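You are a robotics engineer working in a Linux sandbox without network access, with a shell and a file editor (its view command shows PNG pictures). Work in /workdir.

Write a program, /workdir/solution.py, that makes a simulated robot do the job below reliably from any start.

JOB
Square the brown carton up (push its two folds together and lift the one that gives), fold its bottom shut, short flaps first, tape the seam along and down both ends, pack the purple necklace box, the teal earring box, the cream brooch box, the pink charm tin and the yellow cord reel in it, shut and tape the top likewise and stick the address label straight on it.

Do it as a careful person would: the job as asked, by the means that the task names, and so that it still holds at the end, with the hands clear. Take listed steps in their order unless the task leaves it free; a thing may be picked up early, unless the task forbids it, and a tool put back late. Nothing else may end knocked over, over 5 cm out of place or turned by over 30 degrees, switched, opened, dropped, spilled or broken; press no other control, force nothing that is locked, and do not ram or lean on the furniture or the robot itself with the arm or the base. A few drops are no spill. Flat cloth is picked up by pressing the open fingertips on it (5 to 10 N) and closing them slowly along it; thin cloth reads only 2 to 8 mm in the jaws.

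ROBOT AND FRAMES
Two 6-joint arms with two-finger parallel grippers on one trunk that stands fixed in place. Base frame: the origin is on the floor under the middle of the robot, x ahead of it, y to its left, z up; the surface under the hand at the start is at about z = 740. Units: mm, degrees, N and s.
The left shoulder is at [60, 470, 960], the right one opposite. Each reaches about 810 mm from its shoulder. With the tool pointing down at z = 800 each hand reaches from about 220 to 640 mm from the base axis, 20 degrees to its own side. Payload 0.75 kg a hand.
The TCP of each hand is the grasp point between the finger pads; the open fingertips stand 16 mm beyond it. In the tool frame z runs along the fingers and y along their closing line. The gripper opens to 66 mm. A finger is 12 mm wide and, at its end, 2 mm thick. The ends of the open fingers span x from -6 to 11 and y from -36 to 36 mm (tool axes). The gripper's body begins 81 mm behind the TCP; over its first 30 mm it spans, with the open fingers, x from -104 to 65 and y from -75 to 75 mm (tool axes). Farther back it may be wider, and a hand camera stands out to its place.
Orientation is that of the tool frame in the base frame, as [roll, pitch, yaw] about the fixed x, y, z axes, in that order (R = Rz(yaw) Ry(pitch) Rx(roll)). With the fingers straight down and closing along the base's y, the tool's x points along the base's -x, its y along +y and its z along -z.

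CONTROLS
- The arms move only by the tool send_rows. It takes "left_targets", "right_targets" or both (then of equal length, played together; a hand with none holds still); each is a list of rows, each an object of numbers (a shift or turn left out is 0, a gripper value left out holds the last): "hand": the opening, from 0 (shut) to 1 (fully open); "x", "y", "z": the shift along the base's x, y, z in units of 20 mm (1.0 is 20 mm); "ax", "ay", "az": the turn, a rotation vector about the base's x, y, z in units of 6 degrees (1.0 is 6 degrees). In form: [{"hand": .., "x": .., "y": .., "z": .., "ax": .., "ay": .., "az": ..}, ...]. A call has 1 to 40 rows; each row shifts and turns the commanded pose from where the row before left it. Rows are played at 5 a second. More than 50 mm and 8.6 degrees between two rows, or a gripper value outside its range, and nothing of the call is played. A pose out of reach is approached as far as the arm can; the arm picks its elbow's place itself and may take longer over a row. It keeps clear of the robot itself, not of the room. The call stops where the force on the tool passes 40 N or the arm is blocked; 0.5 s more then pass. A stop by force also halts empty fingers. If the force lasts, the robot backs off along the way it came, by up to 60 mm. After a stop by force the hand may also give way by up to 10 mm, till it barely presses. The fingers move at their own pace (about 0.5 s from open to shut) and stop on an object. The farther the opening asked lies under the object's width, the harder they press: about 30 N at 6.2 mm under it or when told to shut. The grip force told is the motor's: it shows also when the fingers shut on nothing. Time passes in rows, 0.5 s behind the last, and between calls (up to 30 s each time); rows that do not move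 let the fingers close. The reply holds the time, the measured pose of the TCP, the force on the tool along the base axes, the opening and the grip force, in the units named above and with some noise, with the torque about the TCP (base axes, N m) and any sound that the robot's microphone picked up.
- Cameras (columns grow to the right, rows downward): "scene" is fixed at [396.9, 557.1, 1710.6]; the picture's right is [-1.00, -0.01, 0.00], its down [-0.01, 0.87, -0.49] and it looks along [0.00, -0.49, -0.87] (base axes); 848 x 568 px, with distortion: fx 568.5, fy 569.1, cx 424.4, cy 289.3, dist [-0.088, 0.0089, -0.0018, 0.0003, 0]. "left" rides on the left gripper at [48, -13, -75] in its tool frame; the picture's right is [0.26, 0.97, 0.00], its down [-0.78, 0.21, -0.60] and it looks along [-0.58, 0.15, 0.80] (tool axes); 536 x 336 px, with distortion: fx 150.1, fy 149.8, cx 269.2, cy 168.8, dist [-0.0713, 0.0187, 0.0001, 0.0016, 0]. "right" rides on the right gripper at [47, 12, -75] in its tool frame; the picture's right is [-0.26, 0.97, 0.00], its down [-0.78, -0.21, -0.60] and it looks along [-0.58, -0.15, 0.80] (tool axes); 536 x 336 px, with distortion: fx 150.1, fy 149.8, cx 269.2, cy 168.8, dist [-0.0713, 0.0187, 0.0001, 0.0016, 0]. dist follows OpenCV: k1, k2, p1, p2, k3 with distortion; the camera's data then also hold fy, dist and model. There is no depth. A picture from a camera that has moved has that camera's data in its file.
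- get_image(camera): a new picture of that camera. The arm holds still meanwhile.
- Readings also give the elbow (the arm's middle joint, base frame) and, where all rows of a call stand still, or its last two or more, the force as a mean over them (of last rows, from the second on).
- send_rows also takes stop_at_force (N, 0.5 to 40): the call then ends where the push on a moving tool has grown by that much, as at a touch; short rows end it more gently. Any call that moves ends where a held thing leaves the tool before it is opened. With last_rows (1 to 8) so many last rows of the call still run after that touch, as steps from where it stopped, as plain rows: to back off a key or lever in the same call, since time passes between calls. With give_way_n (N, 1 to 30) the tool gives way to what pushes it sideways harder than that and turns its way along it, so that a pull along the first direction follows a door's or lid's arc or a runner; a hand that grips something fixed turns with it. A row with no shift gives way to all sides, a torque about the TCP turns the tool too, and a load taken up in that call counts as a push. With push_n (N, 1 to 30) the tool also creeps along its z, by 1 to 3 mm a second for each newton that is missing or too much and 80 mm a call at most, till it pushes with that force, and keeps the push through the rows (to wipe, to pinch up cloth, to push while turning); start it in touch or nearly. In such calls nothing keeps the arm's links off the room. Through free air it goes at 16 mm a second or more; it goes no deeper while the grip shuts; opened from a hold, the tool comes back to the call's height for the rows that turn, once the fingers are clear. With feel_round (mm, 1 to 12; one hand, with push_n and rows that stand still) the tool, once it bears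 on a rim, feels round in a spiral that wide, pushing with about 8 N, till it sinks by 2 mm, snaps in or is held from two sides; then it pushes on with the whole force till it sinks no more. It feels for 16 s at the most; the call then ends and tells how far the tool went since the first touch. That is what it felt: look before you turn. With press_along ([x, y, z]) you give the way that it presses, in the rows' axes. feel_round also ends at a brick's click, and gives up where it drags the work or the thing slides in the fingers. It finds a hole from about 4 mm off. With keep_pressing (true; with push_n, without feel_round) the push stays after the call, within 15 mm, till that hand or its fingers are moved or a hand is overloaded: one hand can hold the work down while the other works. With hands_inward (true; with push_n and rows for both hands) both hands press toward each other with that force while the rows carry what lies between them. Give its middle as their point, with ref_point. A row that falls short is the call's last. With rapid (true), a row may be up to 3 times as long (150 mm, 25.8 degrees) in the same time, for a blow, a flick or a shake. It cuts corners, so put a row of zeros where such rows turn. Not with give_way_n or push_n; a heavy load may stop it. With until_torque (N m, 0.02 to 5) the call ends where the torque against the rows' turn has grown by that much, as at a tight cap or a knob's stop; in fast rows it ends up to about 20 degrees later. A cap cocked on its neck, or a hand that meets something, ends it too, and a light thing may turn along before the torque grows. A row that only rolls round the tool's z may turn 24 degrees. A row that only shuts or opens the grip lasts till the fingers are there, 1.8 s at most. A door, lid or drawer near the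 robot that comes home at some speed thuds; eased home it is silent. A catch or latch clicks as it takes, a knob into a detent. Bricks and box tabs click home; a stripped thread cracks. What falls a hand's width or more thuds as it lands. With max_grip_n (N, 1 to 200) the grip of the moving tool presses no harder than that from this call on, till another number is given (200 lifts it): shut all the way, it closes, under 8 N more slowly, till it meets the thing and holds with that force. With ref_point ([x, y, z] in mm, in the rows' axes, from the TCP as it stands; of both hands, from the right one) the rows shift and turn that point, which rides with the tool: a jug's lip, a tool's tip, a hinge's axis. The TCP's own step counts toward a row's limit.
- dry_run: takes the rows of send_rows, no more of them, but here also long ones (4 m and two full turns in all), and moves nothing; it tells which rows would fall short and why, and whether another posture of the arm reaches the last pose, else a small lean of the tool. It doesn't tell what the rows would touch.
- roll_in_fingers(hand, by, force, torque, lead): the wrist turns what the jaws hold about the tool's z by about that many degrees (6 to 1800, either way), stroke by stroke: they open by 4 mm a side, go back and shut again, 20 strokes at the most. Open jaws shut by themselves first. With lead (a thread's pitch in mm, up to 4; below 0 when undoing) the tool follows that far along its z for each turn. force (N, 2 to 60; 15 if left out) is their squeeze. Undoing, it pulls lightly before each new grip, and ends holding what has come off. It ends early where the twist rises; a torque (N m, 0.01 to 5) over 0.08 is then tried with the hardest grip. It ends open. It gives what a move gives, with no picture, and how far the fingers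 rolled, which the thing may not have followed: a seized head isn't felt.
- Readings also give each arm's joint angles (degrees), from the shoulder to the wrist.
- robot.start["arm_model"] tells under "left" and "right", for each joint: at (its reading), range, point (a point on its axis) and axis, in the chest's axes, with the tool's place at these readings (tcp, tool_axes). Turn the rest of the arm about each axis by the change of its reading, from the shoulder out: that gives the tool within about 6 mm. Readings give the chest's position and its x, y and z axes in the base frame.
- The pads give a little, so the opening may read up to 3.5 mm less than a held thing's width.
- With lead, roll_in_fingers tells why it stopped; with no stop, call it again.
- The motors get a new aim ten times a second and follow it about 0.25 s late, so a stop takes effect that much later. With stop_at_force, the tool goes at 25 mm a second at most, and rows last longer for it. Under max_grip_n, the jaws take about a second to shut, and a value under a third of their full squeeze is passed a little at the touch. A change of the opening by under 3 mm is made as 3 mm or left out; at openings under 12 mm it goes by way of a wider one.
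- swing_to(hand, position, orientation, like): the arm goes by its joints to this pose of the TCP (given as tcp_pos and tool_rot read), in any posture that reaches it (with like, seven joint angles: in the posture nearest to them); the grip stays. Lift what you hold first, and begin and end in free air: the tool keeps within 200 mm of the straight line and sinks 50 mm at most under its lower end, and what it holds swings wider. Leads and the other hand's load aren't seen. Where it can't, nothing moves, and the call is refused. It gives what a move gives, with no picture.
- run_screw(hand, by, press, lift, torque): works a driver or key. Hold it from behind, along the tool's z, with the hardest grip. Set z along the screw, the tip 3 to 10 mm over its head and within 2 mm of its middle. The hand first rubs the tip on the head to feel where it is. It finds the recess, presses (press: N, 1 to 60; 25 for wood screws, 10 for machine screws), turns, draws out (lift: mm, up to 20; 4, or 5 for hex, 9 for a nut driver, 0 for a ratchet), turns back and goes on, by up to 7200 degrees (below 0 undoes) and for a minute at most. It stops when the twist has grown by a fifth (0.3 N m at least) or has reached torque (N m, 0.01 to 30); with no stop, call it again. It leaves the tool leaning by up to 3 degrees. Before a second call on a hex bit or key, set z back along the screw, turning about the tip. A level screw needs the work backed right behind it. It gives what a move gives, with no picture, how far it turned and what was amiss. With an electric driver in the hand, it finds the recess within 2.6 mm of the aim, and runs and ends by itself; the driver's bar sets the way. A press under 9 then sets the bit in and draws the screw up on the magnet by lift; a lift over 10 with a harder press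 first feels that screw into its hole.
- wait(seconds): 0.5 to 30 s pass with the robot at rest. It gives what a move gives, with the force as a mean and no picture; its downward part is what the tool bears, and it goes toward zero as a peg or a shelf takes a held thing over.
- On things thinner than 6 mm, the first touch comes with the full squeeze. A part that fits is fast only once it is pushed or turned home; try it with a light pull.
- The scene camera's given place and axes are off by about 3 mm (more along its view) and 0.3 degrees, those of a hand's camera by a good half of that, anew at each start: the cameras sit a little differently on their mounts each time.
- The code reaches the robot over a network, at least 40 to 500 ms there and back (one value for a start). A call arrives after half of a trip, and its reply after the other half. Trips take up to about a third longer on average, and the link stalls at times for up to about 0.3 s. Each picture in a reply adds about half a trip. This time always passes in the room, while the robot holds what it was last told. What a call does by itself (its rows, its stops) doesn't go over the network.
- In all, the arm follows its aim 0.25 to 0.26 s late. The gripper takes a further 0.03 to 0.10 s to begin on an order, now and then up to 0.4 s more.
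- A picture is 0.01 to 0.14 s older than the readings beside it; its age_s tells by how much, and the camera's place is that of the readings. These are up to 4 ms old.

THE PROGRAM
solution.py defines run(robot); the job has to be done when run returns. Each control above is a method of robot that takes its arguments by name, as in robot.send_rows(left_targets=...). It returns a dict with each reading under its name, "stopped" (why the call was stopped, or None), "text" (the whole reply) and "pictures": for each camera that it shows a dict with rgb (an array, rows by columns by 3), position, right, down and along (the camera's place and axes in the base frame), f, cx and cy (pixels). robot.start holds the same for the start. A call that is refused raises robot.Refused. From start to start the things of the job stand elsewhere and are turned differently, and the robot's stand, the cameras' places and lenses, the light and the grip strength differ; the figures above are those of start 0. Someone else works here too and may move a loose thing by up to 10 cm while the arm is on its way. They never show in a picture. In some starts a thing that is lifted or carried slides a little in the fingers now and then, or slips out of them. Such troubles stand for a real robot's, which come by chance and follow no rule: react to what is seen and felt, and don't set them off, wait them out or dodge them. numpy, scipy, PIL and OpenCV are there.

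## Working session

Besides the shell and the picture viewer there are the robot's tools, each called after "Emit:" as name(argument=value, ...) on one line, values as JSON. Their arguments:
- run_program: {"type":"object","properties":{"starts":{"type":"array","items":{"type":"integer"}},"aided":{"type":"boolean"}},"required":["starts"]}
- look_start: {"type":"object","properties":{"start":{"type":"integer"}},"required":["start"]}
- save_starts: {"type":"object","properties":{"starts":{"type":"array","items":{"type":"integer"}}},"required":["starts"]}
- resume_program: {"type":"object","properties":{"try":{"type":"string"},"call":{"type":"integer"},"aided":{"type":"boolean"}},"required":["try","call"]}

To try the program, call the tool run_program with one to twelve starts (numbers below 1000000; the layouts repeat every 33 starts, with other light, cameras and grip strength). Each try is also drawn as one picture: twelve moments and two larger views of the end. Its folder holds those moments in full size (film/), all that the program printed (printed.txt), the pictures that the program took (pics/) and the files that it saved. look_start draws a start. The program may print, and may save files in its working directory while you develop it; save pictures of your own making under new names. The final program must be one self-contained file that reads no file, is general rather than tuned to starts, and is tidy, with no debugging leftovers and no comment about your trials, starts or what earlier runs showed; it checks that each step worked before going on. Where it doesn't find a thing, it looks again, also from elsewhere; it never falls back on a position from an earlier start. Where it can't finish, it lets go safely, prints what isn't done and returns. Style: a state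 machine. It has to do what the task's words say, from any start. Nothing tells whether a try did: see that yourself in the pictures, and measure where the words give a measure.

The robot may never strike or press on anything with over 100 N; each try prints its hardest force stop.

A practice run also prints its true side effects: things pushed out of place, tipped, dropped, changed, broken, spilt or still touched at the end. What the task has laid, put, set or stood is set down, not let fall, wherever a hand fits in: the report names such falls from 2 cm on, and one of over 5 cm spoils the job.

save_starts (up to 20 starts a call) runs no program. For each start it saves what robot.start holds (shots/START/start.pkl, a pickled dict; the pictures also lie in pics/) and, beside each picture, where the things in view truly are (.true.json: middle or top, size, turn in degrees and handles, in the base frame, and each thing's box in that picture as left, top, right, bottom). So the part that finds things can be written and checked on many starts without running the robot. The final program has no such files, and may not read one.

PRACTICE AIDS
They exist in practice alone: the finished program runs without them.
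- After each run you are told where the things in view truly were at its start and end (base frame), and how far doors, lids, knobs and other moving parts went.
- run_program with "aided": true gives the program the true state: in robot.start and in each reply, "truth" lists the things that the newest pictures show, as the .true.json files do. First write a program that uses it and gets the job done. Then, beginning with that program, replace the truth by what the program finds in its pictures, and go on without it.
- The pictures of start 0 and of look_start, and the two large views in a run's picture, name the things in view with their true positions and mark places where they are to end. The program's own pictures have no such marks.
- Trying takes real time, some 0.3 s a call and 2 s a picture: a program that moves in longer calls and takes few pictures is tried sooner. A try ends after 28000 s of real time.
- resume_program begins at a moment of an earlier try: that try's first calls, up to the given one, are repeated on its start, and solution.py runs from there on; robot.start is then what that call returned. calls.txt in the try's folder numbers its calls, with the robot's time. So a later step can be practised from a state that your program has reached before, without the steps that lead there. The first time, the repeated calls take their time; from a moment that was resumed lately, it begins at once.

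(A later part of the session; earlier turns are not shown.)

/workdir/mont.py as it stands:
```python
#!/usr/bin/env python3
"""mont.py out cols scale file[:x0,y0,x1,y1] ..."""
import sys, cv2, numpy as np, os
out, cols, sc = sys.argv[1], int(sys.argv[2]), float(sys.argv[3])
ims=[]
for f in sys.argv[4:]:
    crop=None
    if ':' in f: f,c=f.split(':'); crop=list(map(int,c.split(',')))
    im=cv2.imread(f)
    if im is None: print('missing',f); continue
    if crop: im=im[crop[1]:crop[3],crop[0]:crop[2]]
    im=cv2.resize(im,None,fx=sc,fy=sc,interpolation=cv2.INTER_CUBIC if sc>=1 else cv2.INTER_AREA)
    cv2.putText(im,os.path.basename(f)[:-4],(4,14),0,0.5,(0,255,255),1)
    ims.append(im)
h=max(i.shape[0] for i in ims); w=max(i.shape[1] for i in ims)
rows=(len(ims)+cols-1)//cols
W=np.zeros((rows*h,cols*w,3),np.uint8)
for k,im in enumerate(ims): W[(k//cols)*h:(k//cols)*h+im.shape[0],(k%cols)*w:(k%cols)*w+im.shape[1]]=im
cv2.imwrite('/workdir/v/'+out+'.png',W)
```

```bash
cd /workdir; cat exp/lg.sh; for s in 65 46; do echo "=== $s"; cut -c1-220 runs/108_start$s/log.txt | tail -70; done
```

```text
#!/bin/bash
# lg.sh run : the troubles of each start
for d in /workdir/runs/$1_start*; do echo "== $(basename $d) $(tail -1 $d/log.txt | cut -c1-60)"; grep -n "ERR\|STOP\|SHORT\|NOT SEEN\|^[a-z_]*: \|Trace\|Error\|no \|chose [0-9]* -" $d/log.txt | sed 's/^[0-9]*: *//' | cut -c1-${2:-140} | head -${3:-14}; done
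=== 65
    [642] charm tin ERR 1,5,0 moved 1 0.101
    [646] no charm tin
    [651] charm tin ERR 1,5,0 moved 0 0.104
    [655] charm tin ERR -0,-2,0 moved 7 0.039
    [655] chose 0 13.6
    [659] charm tin ERR -1,-1,0 moved 1 0.041
[664] t=1202 stow_goods
    [672] HELD NOT SEEN
    [683] c=353,29,792 yaw=-35 th=88 fl=-67,-0,-67,1 off=0/0 0.36 
    [683] in [0.47]
[684] t=1234 take_goods
    [688] cord reel ERR -146,-82,0 moved 166 0.101
    [692] cord reel ERR -2,-1,0 moved 165 0.214
    [696] cord reel ERR -146,-82,0 moved 165 0.091
take_goods: the cord reel is not to be found
[697] t=1250 recover
    [707] c=355,28,792 yaw=-35 th=88 fl=-67,1,-69,0 off=2/0 0.38 
    [712] c=354,29,792 yaw=-35 th=87 fl=-67,-0,-67,1 off=2/0 0.36 
    [712] in [0.47]
[713] t=1273 take_goods
    [717] cord reel ERR -2,-1,0 moved 165 0.212
    [721] cord reel ERR -147,-83,0 moved 166 0.103
    [725] cord reel ERR -2,-1,0 moved 166 0.208
take_goods: the cord reel is not to be found
[726] t=1288 recover
    [736] c=355,28,792 yaw=-35 th=88 fl=-67,0,-66,0 off=1/0 0.35 
    [741] c=353,29,792 yaw=-35 th=88 fl=-67,-0,-67,1 off=1/0 0.37 
    [741] in [0.49]
[742] t=1311 take_goods
    [746] cord reel ERR -147,-83,0 moved 167 0.113
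    [750] cord reel ERR -2,-1,0 moved 167 0.194
    [754] cord reel ERR -146,-82,0 moved 166 0.106
take_goods: the cord reel is not to be found
[755] t=1326 recover
    [765] c=355,28,792 yaw=-35 th=88 fl=-67,1,-69,-0 off=2/0 0.38 
    [770] c=353,29,792 yaw=-35 th=87 fl=-67,-0,-67,1 off=2/0 0.37 
    [770] in [0.48]
[771] t=1349 take_goods
    [775] cord reel ERR -2,-1,0 moved 166 0.204
    [779] chose 1 16.8
    [783] cord reel ERR -80,14,0 moved 81 0.050
take_goods: the cord reel has been moved
[784] t=1367 recover
    [794] c=355,29,792 yaw=-35 th=88 fl=-67,1,-66,0 off=1/0 0.39 
    [800] c=353,29,792 yaw=-35 th=88 fl=-68,-0,-67,1 off=1/0 0.36 
    [800] in [0.46]
[801] t=1394 take_goods
    [805] cord reel ERR -216,-81,-11 moved 166 0.087
    [809] no cord reel
    [814] no cord reel
    [814] cord reel ERR -2,-1,0 moved 229 0.303
    [818] cord reel ERR -146,-85,0 moved 167 0.105
take_goods: the cord reel is not to be found
[819] t=1417 recover
    [829] c=354,29,792 yaw=-35 th=87 fl=-67,0,-69,1 off=1/0 0.37 
    [834] c=353,29,792 yaw=-35 th=87 fl=-68,-0,-67,1 off=1/0 0.36 
    [834] in [0.48]
[835] t=1440 take_goods
    [839] cord reel ERR -2,-1,0 moved 167 0.211
    [843] cord reel ERR -147,-84,0 moved 167 0.105
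    [847] cord reel ERR -2,-1,0 moved 167 0.202
take_goods: the cord reel is not to be found
[848] t=1456 recover
    [858] c=355,28,792 yaw=-35 th=87 fl=-67,1,-66,0 off=1/0 0.34 
    [863] c=354,29,792 yaw=-35 th=87 fl=-68,-0,-67,1 off=1/0 0.35 
    [863] in [0.47]
[864] t=1479 take_goods
[865] t=1480 give_up
[866] t=1480 finish
Not done: packing the cord reel, taping the top, sticking the label on.
=== 46
[232] t=490 hold_flaps
[241] t=513 tape_far_end
    [247] roll ((125.0, -38, 205.0),) -17 0.0 rips 1 F 33.7
    [248] roll ((125.0, -10, 205.0),) -17 0.0 rips 1 F 28.8
    [249] roll ((125.0, 2, 205.0),) -17 0.0 rips 1 F 30.4
[255] t=543 tape_seam
    [257] roll ((104.0, 11.5, 172.0),) 0.0 10 rips 1 F 22.1
    [258] roll ((22, 11.5, 163.42),) 0.0 10 rips 4 F 18.0
    [268] roll ((22, 11.5, 163.42),) 0.0 10 rips 0 F 20.3
    [270] roll ((-100.0, 11.5, 150.0),) 0.0 10 rips 7 F 18.7
[271] t=588 tape_near_end
    [278] roll ((-125.0, -6, 124.0),) 13 0.0 rips 1 F 31.8
    [279] roll ((-125.0, -46, 124.0),) 13 0.0 rips 2 F 10.2
    [281] heard: snap
[283] t=613 return_gun
    [298] gun ERR -0,-0,0 moved 7 0.295
    [298] astray 6.8 0.4
    [304] c=370,-63,867 yaw=146 th=88 fl=90,94,90,94 off=1/0 0.22 
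    [304] tape 5.8,5.9,6.0,5.9,5.9,5.6,5.5,5.0,4.8,4.2,3.4
[305] t=653 flip
    [305] chose 24 6.0
    [323] c=462,-0,853 yaw=179 th=87 fl=90,94,90,94 off=4/3 0.28 
[324] t=697 stand_upright
    [324] chose 1 12.0
    [341] c=363,17,792 yaw=-35 th=87 fl=-1,-0,1,0 off=4/1 0.23 
[342] t=744 spread
    [359] c=363,16,792 yaw=-35 th=87 fl=-68,-1,-70,0 off=1/0 0.33 
[360] t=792 take_goods
    [364] bring near necklace box -0.2,0.4,-0.9 5.9 320.0,260.0,754.0 5.9
take_goods: a finger has come down on the necklace box
[371] t=810 recover
    [381] c=363,16,792 yaw=-35 th=89 fl=-67,0,-70,-1 off=1/0 0.33 
    [386] c=363,16,792 yaw=-35 th=87 fl=-68,-1,-70,1 off=1/0 0.33 
[387] t=835 take_goods
    [391] bring near necklace box -0.2,0.4,-0.9 5.8 320.0,260.0,754.0 5.9
take_goods: a finger has come down on the necklace box
[398] t=853 recover
    [408] c=364,15,792 yaw=-35 th=89 fl=-68,1,-70,-1 off=1/0 0.34 
    [413] c=363,16,792 yaw=-35 th=88 fl=-68,-1,-70,1 off=1/0 0.33 
[414] t=879 take_goods
    [418] bring near necklace box -0.2,0.4,-0.9 5.7 320.0,260.0,754.0 5.9
take_goods: a finger has come down on the necklace box
[425] t=897 recover
    [435] c=364,15,792 yaw=-35 th=89 fl=-68,0,-70,-1 off=1/0 0.34 
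    [440] c=363,16,792 yaw=-35 th=88 fl=-68,-1,-70,0 off=1/0 0.33 
[441] t=923 take_goods
    [445] bring near necklace box -0.2,0.4,-0.9 5.7 320.0,260.0,754.0 5.9
take_goods: a finger has come down on the necklace box
[453] t=942 recover
    [463] c=364,15,792 yaw=-35 th=89 fl=-68,1,-70,-1 off=1/0 0.34 
    [468] c=363,16,792 yaw=-35 th=88 fl=-68,-1,-70,1 off=1/0 0.33 
[469] t=968 take_goods
    [473] bring near necklace box -0.2,0.4,-0.9 5.5 320.0,260.0,754.0 5.9
  [480] SHORT | L p=708,326,811 e=4,-1,11 r=-0,-1,0 F=14,-3,22 j=66
    [481] STOP stopped in row 5 (left hand): the force on the tool passed its limit at 40 N (the readings
take_goods: stopped in row 5 (left hand): the force on the tool passed its limit at 40 N
[482] t=988 recover
    [492] c=363,15,792 yaw=-35 th=89 fl=-67,1,-70,-1 off=1/0 0.34 
    [499] c=363,16,792 yaw=-35 th=88 fl=-68,-1,-70,1 off=1/0 0.33 
[500] t=1017 take_goods
    [504] necklace box ERR 1,0,0 moved 9 0.392
    [504] bring near necklace box -0.2,0.4,-0.9 1.5 320.0,260.0,754.0 5.9
take_goods: a finger has come down on the necklace box
[512] t=1036 recover
    [522] c=363,16,792 yaw=-35 th=89 fl=-67,1,-70,-1 off=1/0 0.35 
    [527] c=363,16,792 yaw=-35 th=88 fl=-68,-1,-70,1 off=1/0 0.33 
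[528] t=1062 take_goods
[529] t=1063 give_up
[530] t=1064 finish
Not done: packing the necklace box, packing the earring box, packing the brooch box, packing the charm tin, packing the cord reel, taping the top, sticking the label on.
```

```bash
cd /workdir; cat src/eyes.py
```

```text
from edges import *

# ---------------------------------------------------------------- finding things

# A tint is how the logarithm of a colour differs from the table's: in brightness, in red less green, and in green less blue.
TINTING = np.array([[1 / 3, 1, 0], [1 / 3, -1, 1], [1 / 3, 0, -1]])
RED, WHITE, BROWN, DARK = (-0.55, 0.7, -0.14), (0.23, -0.12, -0.19), (-0.24, 0.06, 0.06), (-0.78, -0.13, -0.25)
TOPS = ((-0.41, 0.2, -0.49), (-0.34, -0.69, -0.23), WHITE, WHITE, DARK)
TIN_LID = block((-19, 19), (-19, 19), (17.5, 18), drum=True)
MARKS = {name: [(TIN_LID if name == "charm tin" else SHAPES[name][0], tint)] for name, tint in zip(GOODS, TOPS)}
MARKS.update(carton=[(Box(np.eye(4), (LENGTH + WIDTH, HEIGHT + 2 * FLAP, 8)), BROWN)],
             gun=[(SHAPES["gun"][0], RED), (SHAPES["gun"][3], RED)],
             label=[(SHAPES["label"][0], WHITE), (block((60, 82), (-55, 55), (-1, 0)), DARK)],
             board=[(SHAPES["board"][0], (-0.27, -0.09, -0.24))])
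OUTLINES = dict(SHAPES, gun=SHAPES["gun"][:4], board=[Box(np.eye(4), (180, 290, 11))], easel=SHAPES["easel"][:1])
OUTLINES["charm tin"] = SHAPES["charm tin"] + [TIN_LID]
HEIGHTS = dict(carton=6.0, gun=29.0, label=75.0, board=5.5)       # of the middles of things above the table
GOES_WITH = {"label": ("feeder",), "table": ("side wall", "odds and ends")}
CELL = 4.0
SHADE = 0.6                      # a thing may be in shadow, so looking darker counts for less
EVERYWHERE = vec(180, -730), vec(820, 600)


def likeness(views, P, tint, others=()):
    """How like a tint the pictures show some points to be, from 0 to 1, and how well they show them past some boxes."""
    total, weights = np.zeros(P.shape[:-1]), np.full(P.shape[:-1], 0.01)
    for view in views:
        uv, way = view.project(P), view.T[:3, 3] - P
        off = ((view.sample(view.log, uv) - view.table) @ TINTING - tint) / (vec(0.13, 0.05, 0.05) + 0.25 * np.abs(tint))
        off[..., 0] = np.maximum(off[..., 0], off[..., 0] * SHADE)
        far = np.linalg.norm(way, axis=-1)
        weight = view.sees(uv) * np.minimum(view.f[0] / far, 0.7) * (np.maximum(way[..., 2], 0) / far) ** 2
        for box in others:
            weight *= ~box.hides(view.T[:3, 3], P)
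        total, weights = total + weight * np.exp(-0.5 * (off * off).sum(-1)), weights + weight
    return total / weights, weights


def stencil(box, turn):
    """Weights that add up a map inside the footprint of a turned box, less what lies just round it."""
    size = math.ceil((np.linalg.norm(box.T[:2, 3]) + np.linalg.norm(box.half[:2]) + 14) / CELL)
    steps = np.arange(-size, size + 1) * CELL
    P = np.dstack([*np.meshgrid(steps, steps), np.zeros((len(steps),) * 2)]) @ rot(Z, turn) + Z * box.T[2, 3]
    distance = box.distance(P)
    inside, ring = distance < 0, (distance > 2) & (distance < 14)
    return inside / inside.sum() - 0.7 * ring / ring.sum()


def spot(views, name, height, area, taken, last=()):
    """The few poses at which the colours of a thing are best seen in an area, each with its score; where it was last has a lead."""
    xs, ys = (np.arange(a, b, CELL) for a, b in zip(*area))
    P = np.dstack([*np.meshgrid(xs, ys), np.zeros((len(ys), len(xs)))])
    marks = MARKS[name]
    turns = range(0, 360 if len(marks) > 1 else 1 if marks[0][0].drum else 180, 10)
    scores = 0
    for box, tint in marks:
        like = likeness(views, P + Z * (height + box.T[2, 3] + box.half[2]), tint)[0]
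        for other in taken:
            like[other.distance(P + Z * other.T[2, 3]) < 0] = 0
        scores = scores + np.array([cv2.filter2D(like, -1, stencil(box, turn), borderType=cv2.BORDER_CONSTANT) for turn in turns]) / len(marks)
    out = [(T.copy(), 1.4 * scores[:, np.linalg.norm(P[..., :2] - T[:2, 3], axis=-1) < 6].max(initial=0.1)) for T in last]
    least = max(0.12, scores.max() / 2)
    for _ in range(3):
        k, row, column = np.unravel_index(scores.argmax(), scores.shape)
        if scores.max() > least:
            out.append((pose(P[row, column] + Z * height, rot(Z, turns[k])), scores.max()))
        scores[:, np.linalg.norm(P - P[row, column], axis=-1) < marks[0][0].half[0] + 15] = 0
    return out


def flat_carton(T):
    """The flat carton on a footprint; the end toward the robot is to be its bottom."""
    along = T[:3, 0] * np.sign(T[1, 0])
    return Carton(pose(T[:3, 3], np.column_stack([along, Z, np.cross(along, Z)])))


def outline(name, T):
    return flat_carton(T).boxes() if name == "carton" else [part.moved(T) for part in OUTLINES[name]]


def stance(carton, x):
    """The carton slid over the table, and then perhaps with its corners and its upper flaps bent."""
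    out = carton.copy(slid(carton.T, x), carton.corner + sum(x[3:4]))
    for wall, by in zip(WALLS, x[4:]):
        out.flaps[upper(carton), wall] += by
    return out.settled()


def read_flaps(views, carton, others):
    """The standing carton with each of its upper flaps at the angle that the pictures bear out best."""
    end = upper(carton)
    for wall in LONG + LONG[:1] + SHORT:
        if wall in SHORT and max(carton.flaps[end, over] for over in LONG) > 25:
            break
        k, expected = 4 + list(carton.flaps).index((end, wall)), carton.flaps[end, wall]
        rest = carton.boxes()
        flap, scores = rest.pop(k), {}
        rest = [Box(box.T, 2 * box.half + 14) for box in rest]
        for angle in range(5 * round(min(expected, 0) / 5) - 15, 91 if wall in LONG else 116, 5):
            box = Box(carton.flap(end, wall, angle) @ pose(Z * FLAP / 2), 2 * flap.half)
            gains = Edges(views, lambda _: [box], np.zeros(0), rest + others, 12).gains(1.5)
            scores[angle] = (gains - 0.1).sum() - 0.04 * min(abs(angle - expected), 40)
        carton.flaps[end, wall] = max(scores, key=scores.get)
    return carton


class Eyes:
    """Takes the pictures, and keeps the room's things where the pictures show them."""

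    def __init__(self, hands):
        self.hands, self.arm, self.room, self.things = hands, hands.arm, hands.room, hands.room.things
        self.seats = unpack(0 * ERROR_SPREAD)[1]
        self.tables = {}

    def look(self, *cameras):
        if set(cameras) & set(SIDE):
            self.hands.call("wait", seconds=0.5)
        return [self.toned(self.take(camera)) for camera in cameras]

    def take(self, camera):
        return View(camera, self.hands.call("get_image", camera=camera)["pictures"][camera], self.arm, self.seats[camera])

    def toned(self, view):
        """Notes in a picture what colour the table has in it."""
        P = np.stack(np.meshgrid(np.arange(250, 800, 12.0), np.arange(-660, 520, 12.0), TABLE), -1).reshape(-1, 3)
        for box in self.room.boxes(("table", "unknown")):
            P = P[~box.hides(view.T[:3, 3], P + Z)]
        uv = view.project(P)
        colours = view.sample(view.log, uv)[view.sees(uv)]
        if len(colours) > 150:
            self.tables[view.camera] = np.median(colours[colours.mean(1) >= np.median(colours.mean(1))], 0)
        view.table = self.tables.get(view.camera, np.log(vec(210, 170, 120)))
        return view

    def others(self, *names):
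        """What may hide some things."""
        held = [box for arm in self.arm.values() if arm.load and arm.load.name not in names for box in arm.load.boxes(arm.at @ arm.hold)]
        return self.room.boxes(("table", "platform", "odds", "side wall") + names) + held

    def around(self, name, margin):
        P = np.vstack([box.frame(100) for box in self.things[name].boxes()])[:, :2]
        return P.min(0) - margin, P.max(0) + margin

    def find(self, name, views, area=EVERYWHERE, least=0.025):
        """Looks for a thing in an area by its colours, and lays its edges on those in the pictures. Tells whether it is there."""
        others = self.others(name, *GOES_WITH.get(name, ()))
        height = TABLE + (HEIGHTS[name] if name in HEIGHTS else SHAPES[name][0].half[2] + 2 * HEIGHTS["board"])
        top, found, last = least, None, [self.things[name].T] if name in self.things and name != "carton" else []
        for T, colour in spot(views, name, height, area, [box for box in others if name in GOODS and box.name != "board"], last):
            if name in GOODS and self.room.ground(SHAPES[name][0].moved(T)) == TABLE:
                T[2, 3] = TABLE + SHAPES[name][0].half[2]
            seen = fit(views, lambda x: outline(name, slid(T, x)), (12, 12, 10), others, 10 if name in GOODS else 14)
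            if colour * seen.share > top:
                top, found = colour * seen.share, slid(T, seen.x)
        self.note("find", name, found, top)
        if found is not None:
            self.put(name, found)
        return found is not None

    def put(self, name, T):
        if name == "carton":
            self.things[name] = flat_carton(T)
            return
        for part in (name, *GOES_WITH.get(name, ())):
            self.things.setdefault(part, Thing(part, T)).T = T

    def survey(self, views):
        """Learns the robot's errors and the places of the things from many pictures. Gives the things that it does not find."""
        offsets, self.seats = unpack(calibrate(views))
        for side, arm in self.arm.items():
            arm.offsets, arm.stand = offsets[side], np.eye(4)
        views = [self.toned(view) for view in views]
        starts = [pose((700, y, TABLE), rot(Z, turn)) for y in (-120, 0, 120) for turn in (-15, 0, 15)]
        seen, T = max(((fit(views, lambda x: outline("easel", slid(T, x)), (60, 70, 10), (), 30, 4), T) for T in starts), key=lambda pair: pair[0].score)
        self.note("easel", slid(T, seen.x)[:2, 3], heading(slid(T, seen.x)[:3, 0]), seen.share)
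        self.put("easel", slid(T, seen.x))
        T = pose((250, -75, TABLE))
        seen = fit(views, lambda x: outline("table", slid(T, x)), (90, 100, 2), self.others(), 30, 4)
        self.note("table", slid(T, seen.x)[:2, 3], heading(slid(T, seen.x)[:3, 0]), seen.share)
        self.put("table", slid(T, seen.x))
        missing = ["table"] * int(seen.share < 0.1) + [name for name in ("gun", "label", "carton", "board") if not self.find(name, views)]
        missing = missing or [name for name in GOODS if not (self.find(name, views, self.around("board", 0)) or self.find(name, views))]
        if not missing:
            self.level(views)
        return missing

    def level(self, views):
        """Finds how high the robot truly stands, and how it leans, from the heights of the things on the table."""
        names = GOODS + ("gun", "label", "carton")
        poses = [self.things[name].T for name in names]
        poses[-1] = pose(poses[-1][:3, 3], rot(Z, heading(poses[-1][:3, 0])))

        def stand(x):
            return pose((400, 0, TABLE + x[0]), from_rotvec((x[1], x[2], 0))) @ pose((-400, 0, -TABLE))

        def moved(x):
            return [slid(T, by) for T, by in zip(poses, x[3:].reshape(-1, 3))]

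        x = np.zeros(3 + 3 * len(names))
        for _ in range(2):
            x = polish(views, lambda x: [box for name, T in zip(names, moved(x)) for box in outline(name, T)], x,
                       np.diag(np.r_[0.1, 10, 10, np.full(3 * len(names), 0.05)]), self.things["feeder"].boxes(), 12,
                       lambda x: [stand(x) @ view.T for view in views])
        self.note("stand", x[:3])
        for name, T in zip(names, moved(x)):
            self.put(name, T)
        for arm in self.arm.values():
            arm.stand = stand(x)

    def thing(self, name, *cameras):
        """Looks for a thing round about where it was, and with both hands' cameras also everywhere else. Tells whether it is found."""
        views = self.look(*cameras)
        return self.find(name, views, self.around(name, 130), 0.035) or set(cameras) > set(SIDE) and self.find(name, views, least=0.05)

    def nearest(self, views, guesses, reach):
        """The one of some guesses at the carton that fits the pictures best when it is slid by up to reach."""
        others = self.others("carton")
        starts = [guess.copy(shifted(guess.T, (x, y, 0))) for guess in guesses
                  for x, y in itertools.product(range(-reach, reach + 1, 40), repeat=2) if math.hypot(x, y) <= reach + 10]
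        fits = [fit(views, lambda x: stance(start, x).boxes(), (25, 25, 12), others, 18) for start in starts]
        return max(((seen, stance(start, seen.x)) for seen, start in zip(fits, starts)), key=lambda pair: pair[0].score)[1]

    def carton(self, views, guesses, flaps):
        """The carton as some pictures show it, with or without its upper flaps measured; None if they don't show it."""
        others, top, found = self.others("carton"), 0.12, None
        for reach in (0, 120):
            carton, spread = self.nearest(views, guesses, reach), (5, 5, 2, 10)
            if flaps and carton.stands():
                carton, spread = read_flaps(views, carton, others), spread + (6, 6, 6, 6)
            seen = fit(views, lambda x: stance(carton, x).boxes(), spread, others, 12, 0 if carton.stands() else 1)
            if seen.share > top * (1.15 if found else 1):
                top, found = seen.share, stance(carton, seen.x)
            if top > (0.22 if carton.stands() else 0.19) and gap(found.T, guesses[0].T)[0] < 14:
                break
        self.note("carton", found, top, reach)
        return found

    def held(self, side):
        """Measures how a thing sits in a hand, where it may swing or slide. Tells whether it is seen there."""
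        arm = self.arm[side]
        views, name, was = self.look("scene", side), arm.load.name, arm.at @ arm.hold
        others = self.others(name) + arm.load.boxes(was)[len(OUTLINES[name]):]
        pivot = pose(arm.at[:3, 3], was[:3, :3])
        if name == "gun":
            starts = [(0, 1), (0, 2)]
        else:
            starts = [(along, 1) for along in (0, 20, -20, 40, -40, 60, -60) if abs(along) < SHAPES[name][0].half[0]]
        top, found = 0.17 if name == "gun" else 0.08, None
        for along, wide in starts:
            def placed(x):
                return pivot @ nudge(x) @ inv(pivot) @ shifted(was, level(arm.at[:3, 0]) * along)

            seen = fit(views, lambda x: outline(name, placed(x)), wide * vec(8, 4, 5, 6, 8, 12), others, 6, 6)
            score = seen.share if name == "gun" else (seen.share + 0.1) * self.coloured(views, name, placed(seen.x)) * (1.2 if along == 0 else 1)
            if score > top:
                top, found = score, placed(seen.x)
            if name == "gun" and top > 0.2:
                break
        self.note("held", name, found, top)
        if found is not None:
            arm.hold = inv(arm.at) @ found
        return found is not None

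    def hanging(self, views, T, droop):
        """The pose of the label's pinched end, which may have turned and slid from this one; None if no label is seen there."""
        top, found = 0.05, None
        for turn in (0, 20, -20, 40, -40):
            def placed(x, bent=True):
                return T @ pose(PINCH + (x[0], x[1], 0), rot(Z, turn + x[2]) @ rot(Y, (droop + x[3]) * bent)) @ pose(-PINCH)

            seen = fit(views, lambda x: outline("label", placed(x)), (16, 24, 12, 8), (), 8, 5)
            score = (seen.share + 0.1) * self.coloured(views, "label", placed(seen.x))
            if score > top:
                top, found = score, placed(seen.x, False)
        self.note("hanging", found is not None and np.r_[apply(inv(T) @ found, PINCH)[:2] - PINCH[:2], heading((inv(T) @ found)[:3, 0])], top)
        return found

    def coloured(self, views, name, T):
        """How much of the top of a thing at a pose has its colour, as far as the pictures show it."""
        box, tint = MARKS[name][0]
        steps = np.linspace(-0.7, 0.7, 9)
        P = apply(T @ box.T, np.array([(x, y, 1) for x in steps for y in steps]) * box.half)
        like, weights = likeness(views, P + Z, tint, self.others(name))
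        return like @ weights / weights.sum()

    def label_on(self, views, T):
        """The pose of the label if it lies flat near a pose, else None."""
        seen = fit(views, lambda x: outline("label", slid(T, x)), (30, 25, 15), (), 10, 4)
        self.note("label", slid(T, seen.x), seen.share)
        return slid(T, seen.x) if seen.share > 0.15 and self.coloured(views, "label", slid(T, seen.x)) > 0.25 else None

    def tape_on(self, views, carton):
        """Whether a strip of another colour than the card runs all along the carton's seam."""
        P = apply(seam_frame(carton), np.stack(np.meshgrid(np.linspace(-95, 95, 11), (-45, -10, 10, 45), 0), -1)[:, :, 0])
        contrasts = []
        for view in views:
            uv = view.project(P)
            tints = view.sample(view.log, uv) @ TINTING
            contrasts.append(np.linalg.norm(tints[[1, 2]] - tints[[0, 3]], axis=-1).min(0) * view.sees(uv).all(0))
        self.note("tape", np.max(contrasts, 0) * 10)
        return np.mean(np.max(contrasts, 0) > 0.12) > 0.8
```

```bash
cd /workdir; ls runs/108_start65 | grep -E "^06(8|9)" ; cat exp/vt.py; cat src/dev.py
```

```text
0681s_check.pkl
0681s_check.png
0682l_check.pkl
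0682l_check.png
0683r_check.pkl
0683r_check.png
0687s_take_goods.pkl
0687s_take_goods.png
0688l_take_goods.pkl
0688l_take_goods.png
0691s_take_goods.pkl
0691s_take_goods.png
0692l_take_goods.pkl
0692l_take_goods.png
0695s_take_goods.pkl
0695s_take_goods.png
0696l_take_goods.pkl
0696l_take_goods.png
import sys,glob; sys.path[:0]=['/workdir/src','/workdir/exp']
from dev import *
from sight import *
from edges import *
import __main__
def load(f,cal=True):
    d=pickle.load(open(f,'rb')); cam={'s':'scene','l':'left','r':'right'}[os.path.basename(f)[4]]
    if 'rgb' not in d['pic']: d['pic']['rgb']=cv2.imread(f[:-4]+'.png')[...,::-1]
    e=d.get('error',np.zeros(6)); c=os.path.dirname(f)+'/cal.pkl'
    for h in SIDE: d['arm'][h].stand=getattr(d['arm'][h],'stand',np.eye(4))
    if cal and os.path.exists(c):
        r=os.path.dirname(f)+'/ref.pkl'
        o,E,*G=pickle.load(open(r if os.path.exists(r) else c,'rb')); e=E[cam]
        for h in SIDE: d['arm'][h].offsets=o[h]; d['arm'][h].stand=inv(G[0]) if G else np.eye(4)
    v=View(cam,d['pic'],d['arm'],e); v.name=os.path.basename(f)[:-4]; v.d=d; v.truth={t['name']:t for t in d['truth'] or []}
    return v
def views(run,pat='0*',cal=True): return [load(f,cal) for f in sorted(glob.glob(f'/workdir/runs/{run}/{pat}.pkl'))]
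def sheet(ims,cols=4,scale=1,name='m'):
    ims=[cv2.resize(np.clip(i,0,255).astype(np.uint8),None,fx=scale,fy=scale,interpolation=cv2.INTER_CUBIC if scale>=1 else cv2.INTER_AREA) for i in ims]
    h=max(i.shape[0] for i in ims); w=max(i.shape[1] for i in ims); W=np.zeros((-(-len(ims)//cols)*h,cols*w,3),np.uint8)
    for k,i in enumerate(ims): W[k//cols*h:k//cols*h+i.shape[0],k%cols*w:k%cols*w+i.shape[1]]=i if i.ndim==3 else i[...,None]
    cv2.imwrite(f'/workdir/v/{name}.png',W[...,::-1])
def masked(v):
    im=v.rgb.copy(); im[v.free==0]=im[v.free==0]*0.8+[0,50,0]; return im
def overlay(v,boxes,others=(),scale=3,step=4,crop=True,color=(0,255,0),im=None,pad=15):
    im=cv2.resize(v.rgb,None,fx=scale,fy=scale,interpolation=cv2.INTER_CUBIC) if im is None else im
    P=np.vstack([apply(b.T,unit_edges(tuple(np.round(2*b.half/step).astype(int)),b.drum)[:8*int(np.round(2*b.half/step).sum()) if not b.drum else 6*int(np.round(2*b.half[0]/step)),0]*b.half) for b in boxes]); hid=np.any([b.hides(v.T[:3,3],P) for b in list(boxes)+list(others)],0)
    uv=v.project(P[~hid]) if (~hid).any() else np.zeros((0,2))
    uv=uv[v.sees(uv[None])[0]] if len(uv) else uv
    for p in (uv+0.5)*scale-0.5: cv2.circle(im,(int(round(p[0])),int(round(p[1]))),0 if scale<3 else 1,color,-1)
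    if crop and len(uv):
        a=np.maximum((uv.min(0)-pad)*scale,0).astype(int); b=((uv.max(0)+pad)*scale).astype(int); im=im[a[1]:b[1],a[0]:b[0]]
    return im
def fitto(im,w,h):
    s=min(w/im.shape[1],h/im.shape[0]); return cv2.resize(im,None,fx=s,fy=s,interpolation=cv2.INTER_AREA)
def state(run,call):
    t=float([l.split()[1] for l in open(f'/workdir/runs/{run}/calls.txt') if l.split()[0]==str(call)][0])
    lo=os.path.getmtime(f'/workdir/runs/{run}/solution.py')-6000
    fs=[f for f in glob.glob('/workdir/states/*.pkl') if abs(float(os.path.basename(f).split('_')[0])-t)<0.5]
    js=[j for j in (pickle.load(open(f,'rb')) for f in sorted(fs,key=os.path.getmtime)) if j.hands.n==call]
    return js[-1]
def why(room,ways,but=(),opening=None):
    out={}
    runs={s:[room.arm[s].solve(T) for T in w] for s,w in ways.items()}
    for s,run in runs.items():
        if any(q is None for q in run): out['reach '+s]=[i for i,q in enumerate(run) if q is None]; continue
        Q=np.array(run); e=[room.ease(s,q) for q in Q]; out['ease '+s[0]]=(round(min(e)),int(np.argmin(e)))
        base=room.clearance(s,Q,[],opening); out['self '+s[0]]=(round(base.min()),int(base.argmin()))
        for b in room.boxes(but):
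            c=room.clearance(s,Q,[b],opening); c[c>=base]=99; k=b.name+' '+s[0]
            if c.min()<out.get(k,(20,))[0]: out[k]=(round(c.min()),int(c.argmin()))
    if len(runs)==2 and not any(k.startswith('reach') for k in out):
        c=[room.clearance('left',a,body(room.arm['right'],b),opening)[0]/2 for a,b in zip(runs['left'],runs['right'])]; out['arms']=(round(min(c)),int(np.argmin(c)))
    return {k:v for k,v in out.items() if k.startswith('reach') or v[0]<16}
class Off(Eyes):
    """Eyes on saved pictures"""
    def __init__(s,vs):
        import types
        d=vs[-1].d; s.arm=d['arm']; s.room=Room(s.arm); s.things=s.room.things=d['things']; s.tables={}; s.vs=vs; s.notes=[]; s.G=d.get('G',np.eye(4))
        s.truth={}; [s.truth.update(v.truth) for v in vs]
        for v in vs: s.toned(v)
    def look(s,*c): return s.vs
    def note(s,*a): s.notes.append(a)
def groups(run,pat):
    fs=sorted(glob.glob(f'/workdir/runs/{run}/{pat}.pkl')); out=[]
    for f in fs:
        n=int(os.path.basename(f)[:4])
        if out and n==out[-1][-1][0]+1: out[-1].append((n,f))
        else: out.append([(n,f)])
    return [[f for _,f in g] for g in out]
"""Development helpers: resumable state, truth, printing."""
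import pickle, os, time, json, sys, traceback
from job import *
from scipy.optimize import least_squares
np.set_printoptions(precision=1, suppress=True, linewidth=200, legacy='1.25')
NAMES = {'purple necklace box':'necklace box','teal earring box':'earring box','cream brooch box':'brooch box','pink charm tin':'charm tin','yellow cord reel':'cord reel','grey project board':'board','red tape gun':'gun','address label':'label'}
fm = lambda v, m='%.0f': ','.join(m % x for x in np.ravel(v))
def key(r):
    return '/workdir/states/%s_%s_%s.pkl' % (r['t'], '_'.join(map(str, r['left_tcp_pos'])), '_'.join(map(str, r['right_tcp_pos'])))
def nearest(r):
    want = np.array([r['t'], *r['left_tcp_pos'], *r['right_tcp_pos']]); c = []
    for f in os.listdir('/workdir/states'):
        d = np.abs(np.array(f[:-4].split('_'), float) - want)
        if d[0] < 0.35 and d[1:].max() < 1.2: c.append((round(d[0], 1) + (d[1:].max() > 0.55), -os.path.getmtime('/workdir/states/' + f), f))
    return '/workdir/states/' + min(c)[2]
def txt(a):
    if isinstance(a, dict): return '{' + ' '.join(f'{str(k)[:1]}:{txt(v)}' for k, v in a.items()) + '}'
    if isinstance(a, np.ndarray): return fm(a, '%.1f')
    if isinstance(a, float): return '%.1f' % a
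    return str(a)
class Bot(Mover):
    n = 0
    def __getstate__(s): return {k: v for k, v in s.__dict__.items() if k not in ('robot', 'reply')}
    def call(s, name, **kw):
        s.n += 1
        if not hasattr(s, 'heard'): s.heard = collections.Counter()
        r = super().call(name, **kw)
        for l in r['text'].split('\n'):
            if 'heard' in l and 'rip' not in l: print(f'    [{s.n}]', l)
        return r
    def play(s, *a, **kw):
        r = super().play(*a, **kw)
        if r: print(f'    [{s.n}] STOP', r[:400 if 'FULL' in os.environ else 90])
        return r
    def free(s, left=None, right=None, **kw):
        try: super().free(left, right, **kw)
        finally:
            for h, w in (('left', left), ('right', right)):
                if w is not None and gap(s.arm[h].at, w[-1] if isinstance(w, list) else w)[0] > 5: s.show('SHORT', h[0])
    def show(s, tag='', hands='lr'):
        out = f'  [{s.n}] {tag}'
        for h in SIDE:
            if h[0] not in hands: continue
            a = s.arm[h]; T = a.at; G = a.goal
            out += f' | {h[0].upper()} p={fm(T[:3,3])} e={fm(T[:3,3]-G[:3,3])} r={fm(to_rotvec(T[:3,:3]@G[:3,:3].T))} F={fm(a.force)} j={a.jaws:.0f}'
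        print(out)
def gun_true(t, prior):
    c = np.array(t['centre']); h = np.array(t['handles'][0]) - c
    def res(v):
        R = from_rotvec(v) @ prior[:3, :3]
        return np.r_[R @ vec(-93.2, -17, 0) - h, np.degrees(np.arccos(np.clip(R[2, 2], -1, 1))) - t['tilt'], wrap(heading(R[:, 0]) - t['yaw']) * np.hypot(*R[:2, 0]), v * 0.05]
    return pose(c, from_rotvec(least_squares(res, vec(.1, .1, .1)).x) @ prior[:3, :3])
def carton_true(truth, guess=None):
    if guess is None:
        t = truth['brown carton']; A = rot(Z, t['yaw'] + 180) @ X; guess = Carton(pose(t['centre'], np.column_stack([A, Z, np.cross(A, Z)])))
    c = guess.copy(); T0 = c.T; obs = []
    for k, t in truth.items():
        if not k.startswith('brown carton') or 'inside' in k: continue
        w = k.split()[2:]
        if not w: obs.append(('wall', 'front', t))
        elif w[1] == 'wall':
            obs.append(('wall', w[0], t)); c.corner = t['now'] if w[0] != 'back' else 180 - t['now']
        else:
            e = TOP if w[1] == 'top' else BOTTOM; c.flaps[e, w[0]] = t['now']; obs.append((e, w[0], t))
    if not obs: return c
    def res(v):
        c.T = pose(T0[:3, 3] + v[:3], from_rotvec(v[3:]) @ T0[:3, :3]); r = [v * 0.003]
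        for e, w, t in obs:
            if e == 'wall': r.append(c.wall(w)[:3, 3] - t['centre'])
            else:
                F = c.flap(e, w); r += [F[:3, 3] - t['pivot'], apply(F, Z * FLAP / 2) - t['centre'], 60 * np.cross(F[:3, 0], t['axis'])]
        return np.concatenate(r)
    s = least_squares(res, np.ones(6) * 0.01); r = res(s.x); c.err = np.abs(r[6:]).max()
    return c
def ctxt(c): return f'c={fm(c.T[:3,3])} x={fm(c.T[:3,0],"%.2f")} z={fm(c.T[:3,2],"%.2f")} th={c.corner:.1f} B={fm([c.flaps[BOTTOM,w] for w in WALLS])} T={fm([c.flaps[TOP,w] for w in WALLS])}'
def true_things(truth):
    out = {}
    for k, t in truth.items():
        if k not in NAMES: continue
        n = NAMES[k]; out[n] = Thing(n, pose(t['centre'], rot(Z, t['yaw'] + 90 * (n == 'label'))), SHAPES[n]); out[n].tilt = t.get('tilt', 0)
        if n == 'label': out['feeder'] = Thing('feeder', out[n].T, SHAPES['feeder'])
    return out
class DevEyes(Eyes):
    truth = {}; all = None; G = np.eye(4)
    def look(s, *cams):
        s.truth = {}; return super().look(*cams)
    def take(s, cam):
        r = s.hands.call('get_image', camera=cam); p = r['pictures'][cam]
        s.truth.update({t['name']: t for t in r.get('truth', [])}); s.all = dict(s.all or {}, **s.truth)
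        nm = f'{s.hands.n:04d}{cam[0]}_{s.job.state}'
        cv2.imwrite(nm + '.png', p['rgb'][..., ::-1])
        pickle.dump(dict(pic={k: v for k, v in p.items() if k != 'rgb'}, truth=r.get('truth'), arm=s.hands.arm, things=s.things, error=s.seats[cam], G=s.G, guesses=s.job.guesses), open(nm + '.pkl', 'wb'))
        return View(cam, p, s.arm, s.seats[cam])
    def survey(s, views):
        s.quiet = True; m = super().survey(views); s.quiet = False
        json.dump(s.all, open('layout.json', 'w')); pickle.dump(s.things, open('things.pkl', 'wb'))
        print('grip', [s.arm[h].squeeze for h in SIDE])
        if s.all and not m:
            th = true_things(s.all); th['carton'] = carton_true(s.all); N = [n for n in th if n not in ('feeder', 'board')]
            A = np.array([th[n].T[:3, 3] for n in N]); B = np.array([s.things[n].T[:3, 3] for n in N])
            x = least_squares(lambda x: (apply(pose((x[0], x[1], 0), rot(Z, x[2])), A) - B)[:, :2].ravel(), [0, 0, 0.1], loss='cauchy').x
            s.G = pose((x[0], x[1], 0), rot(Z, x[2])); print('G', fm(x, '%.1f'), 'errors', ' '.join(fm(d) for d in (B - apply(s.G, A))[:, :2]))
        return m
    quiet = False
    def note(s, kind, *a):
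        n = f'    [{s.hands.n}]'
        if kind == 'carton':
            c, share, reach = a
            if c is None: print(n, 'CARTON NOT SEEN'); return
            out = ''
            if 'brown carton' in s.truth or any(k.startswith('brown carton') for k in s.truth):
                t = carton_true(s.truth, c.copy(inv(s.G) @ c.T)); t.T = s.G @ t.T; d = gap(t.T, c.T); e = upper(t); f = [c.flaps[e, w] - t.flaps[e, w] for w in WALLS]
                if d[0] > 4 or d[1] > 2 or abs(t.corner - c.corner) > 3 or (s.job.state == 'check' and c.stands() and e not in s.job.taped and np.abs(f).max() > 6): out = f'ERR {fm(c.T[:3,3]-t.T[:3,3])} {d[1]:.0f} th {c.corner-t.corner:.0f} fl {fm(f)}'
            if out or s.job.state in ('check', 'recover') or gap(c.T, s.things['carton'].T)[0] > 6:
                print(n, f'c={fm(c.T[:3,3])} yaw={heading(c.T[:3,0] if abs(c.T[2,0])<0.7 else c.T[:3,2]):.0f} th={c.corner:.0f} fl={fm([c.flaps[upper(c),w] for w in WALLS])} off=%.0f/%.0f' % gap(c.T, s.things['carton'].T), f'{share:.2f}' + '+' * (reach > 0), out)
        elif kind == 'find':
            name, T, top = a; t = true_things(s.truth).get(name)
            if s.quiet:
                if top < 0.07: print(n, 'weak', name, '%.3f' % top)
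            elif T is None: print(n, 'no', name)
            else:
                d = T[:3, 3] - apply(s.G, t.T[:3, 3]) if t else 0 * Z; m = np.linalg.norm(T[:3, 3] - s.things[name].T[:3, 3])
                if np.linalg.norm(d) > 4 or m > 5 or top < 0.06: print(n, name, 'ERR', fm(d), 'moved %.0f' % m, '%.3f' % top)
        elif kind == 'held':
            name, T, share = a; out = ''; arm = s.arm['right' if name == 'gun' else 'left']
            if T is None: print(n, 'HELD NOT SEEN'); return
            if name == 'gun' and 'red tape gun' in s.truth: e = apply(T, ROLLER) - apply(s.G @ gun_true(s.truth['red tape gun'], T), ROLLER)
            elif name in true_things(s.truth): e = T[:3, 3] - apply(s.G, true_things(s.truth)[name].T[:3, 3])
            else: e = 0 * Z
            d = gap(T, arm.at @ arm.hold)
            if np.abs(e).max() > 5 or d[0] > 9 + 8 * (name == 'gun') or share < 0.22: print(n, 'held', name, 'moved %.0f/%.0f' % d, '%.2f' % share, 'ERR', fm(e))
        elif kind == 'label':
            S = inv(seam_frame(s.things['carton'])); L = S @ a[0]; t = s.truth.get('address label'); out = ''
            if t: out = f"true {fm(apply(S @ s.G, t['centre']))} yaw {wrap(t['yaw'] + heading((S @ s.G)[:3, 0]), 90):.0f} z {fm(t['foot_top_z'])}"
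            print(n, 'label', fm(L[:2, 3]), 'yaw %.1f' % wrap(heading(L[:3, 0]), 180), '%.2f' % a[1], out)
        else: print(n, kind, *(('%.2f' % x if isinstance(x, float) else txt(x)) for x in a))
def note(s, *a): print(f'    [{s.hands.n}]', *map(txt, a))
Job.note = note
Job.astray = np.eye(4)
def mark(job):
    """makes a moment that can be resumed"""
    if job.state in ('check', None): return
    job.hands.play({'left': [(job.arm['left'].aimed, job.arm['left'].push)]}, {}); job.eyes.truth = {}
    pickle.dump(job, open(key(job.hands.reply), 'wb'))
    print(f'[{job.hands.n}] t={job.hands.reply["t"]:.0f} {job.state}')
def begin(robot):
    if robot.start['t'] > 0:
        job = pickle.load(open(nearest(robot.start), 'rb')); job.hands.robot = robot; job.hands.reply = robot.start
        return job
    hands = Bot(robot)
    job = Job(hands, DevEyes(hands)); job.eyes.job = job
    return job
def drive(job, until=()):
    try:
        while job.state and job.state not in until:
            job.step(); mark(job)
    except Exception:
        print(traceback.format_exc()[-700:]); return False
    return True
CAMS = dict(left=([48, -13, -75], [[0.26, 0.97, 0], [-0.78, 0.21, -0.6], [-0.58, 0.15, 0.8]]), right=([47, 12, -75], [[-0.26, 0.97, 0], [-0.78, -0.21, -0.6], [-0.58, -0.15, 0.8]]))
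def camera_pose(h, p, target, up=Z, low=22):
    """tool pose with the camera at p, the target `low` degrees above the picture's middle"""
    u, _, vt = np.linalg.svd(np.column_stack(CAMS[h][1])); C = u @ vt @ rot(X, low)
    a = unit(target - p); d = unit(-up + a * (up @ a)); W = np.column_stack([np.cross(d, a), d, a])
    return place(CAMS[h][0], p, W @ C.T)
def trace(job, cams=('scene',), what='carton'):
    """prints the truth after every move"""
    hands = job.hands; play = Bot.play
    def traced(s, *a, **k):
        r = play(s, *a, **k); e = job.eyes; e.truth = {}
        for cam in cams: e.take(cam)
        if what == 'carton' and any(k.startswith('brown') for k in e.truth):
            trace.c = carton_true(e.truth, getattr(trace, 'c', job.carton)); c = trace.c.copy(e.G @ trace.c.T)
            print('   ', s.n, f'c={fm(c.T[:3,3])} roll={np.degrees(np.arcsin(c.T[2,0])):.0f} tip={np.degrees(np.arcsin(c.T[2,2])):.0f} th={c.corner:.0f} low={min(b.frame(300)[:,2].min() for b in c.boxes()):.0f}', 'tips', *(fm(apply(inv(c.T), apply(s.arm[h].at, EDGE + Y * y)) - apply(inv(c.T), folds(c)[h])) for h in SIDE for y in (33, -33)), 'F', *(fm(s.arm[h].force[1:]) for h in SIDE))
        elif what in e.truth: t = e.truth[what]; print('   ', s.n, t['centre'], t.get('yaw'), t.get('tilt'), t.get('foot_top_z')); s.show()
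        return r
    Bot.play = traced
```

```bash
cd /workdir/runs/108_start65; python3 ../../mont.py m 2 1 0687s_take_goods.png 0688l_take_goods.png 0691s_take_goods.png 0692l_take_goods.png
```

```text
(no output)
```

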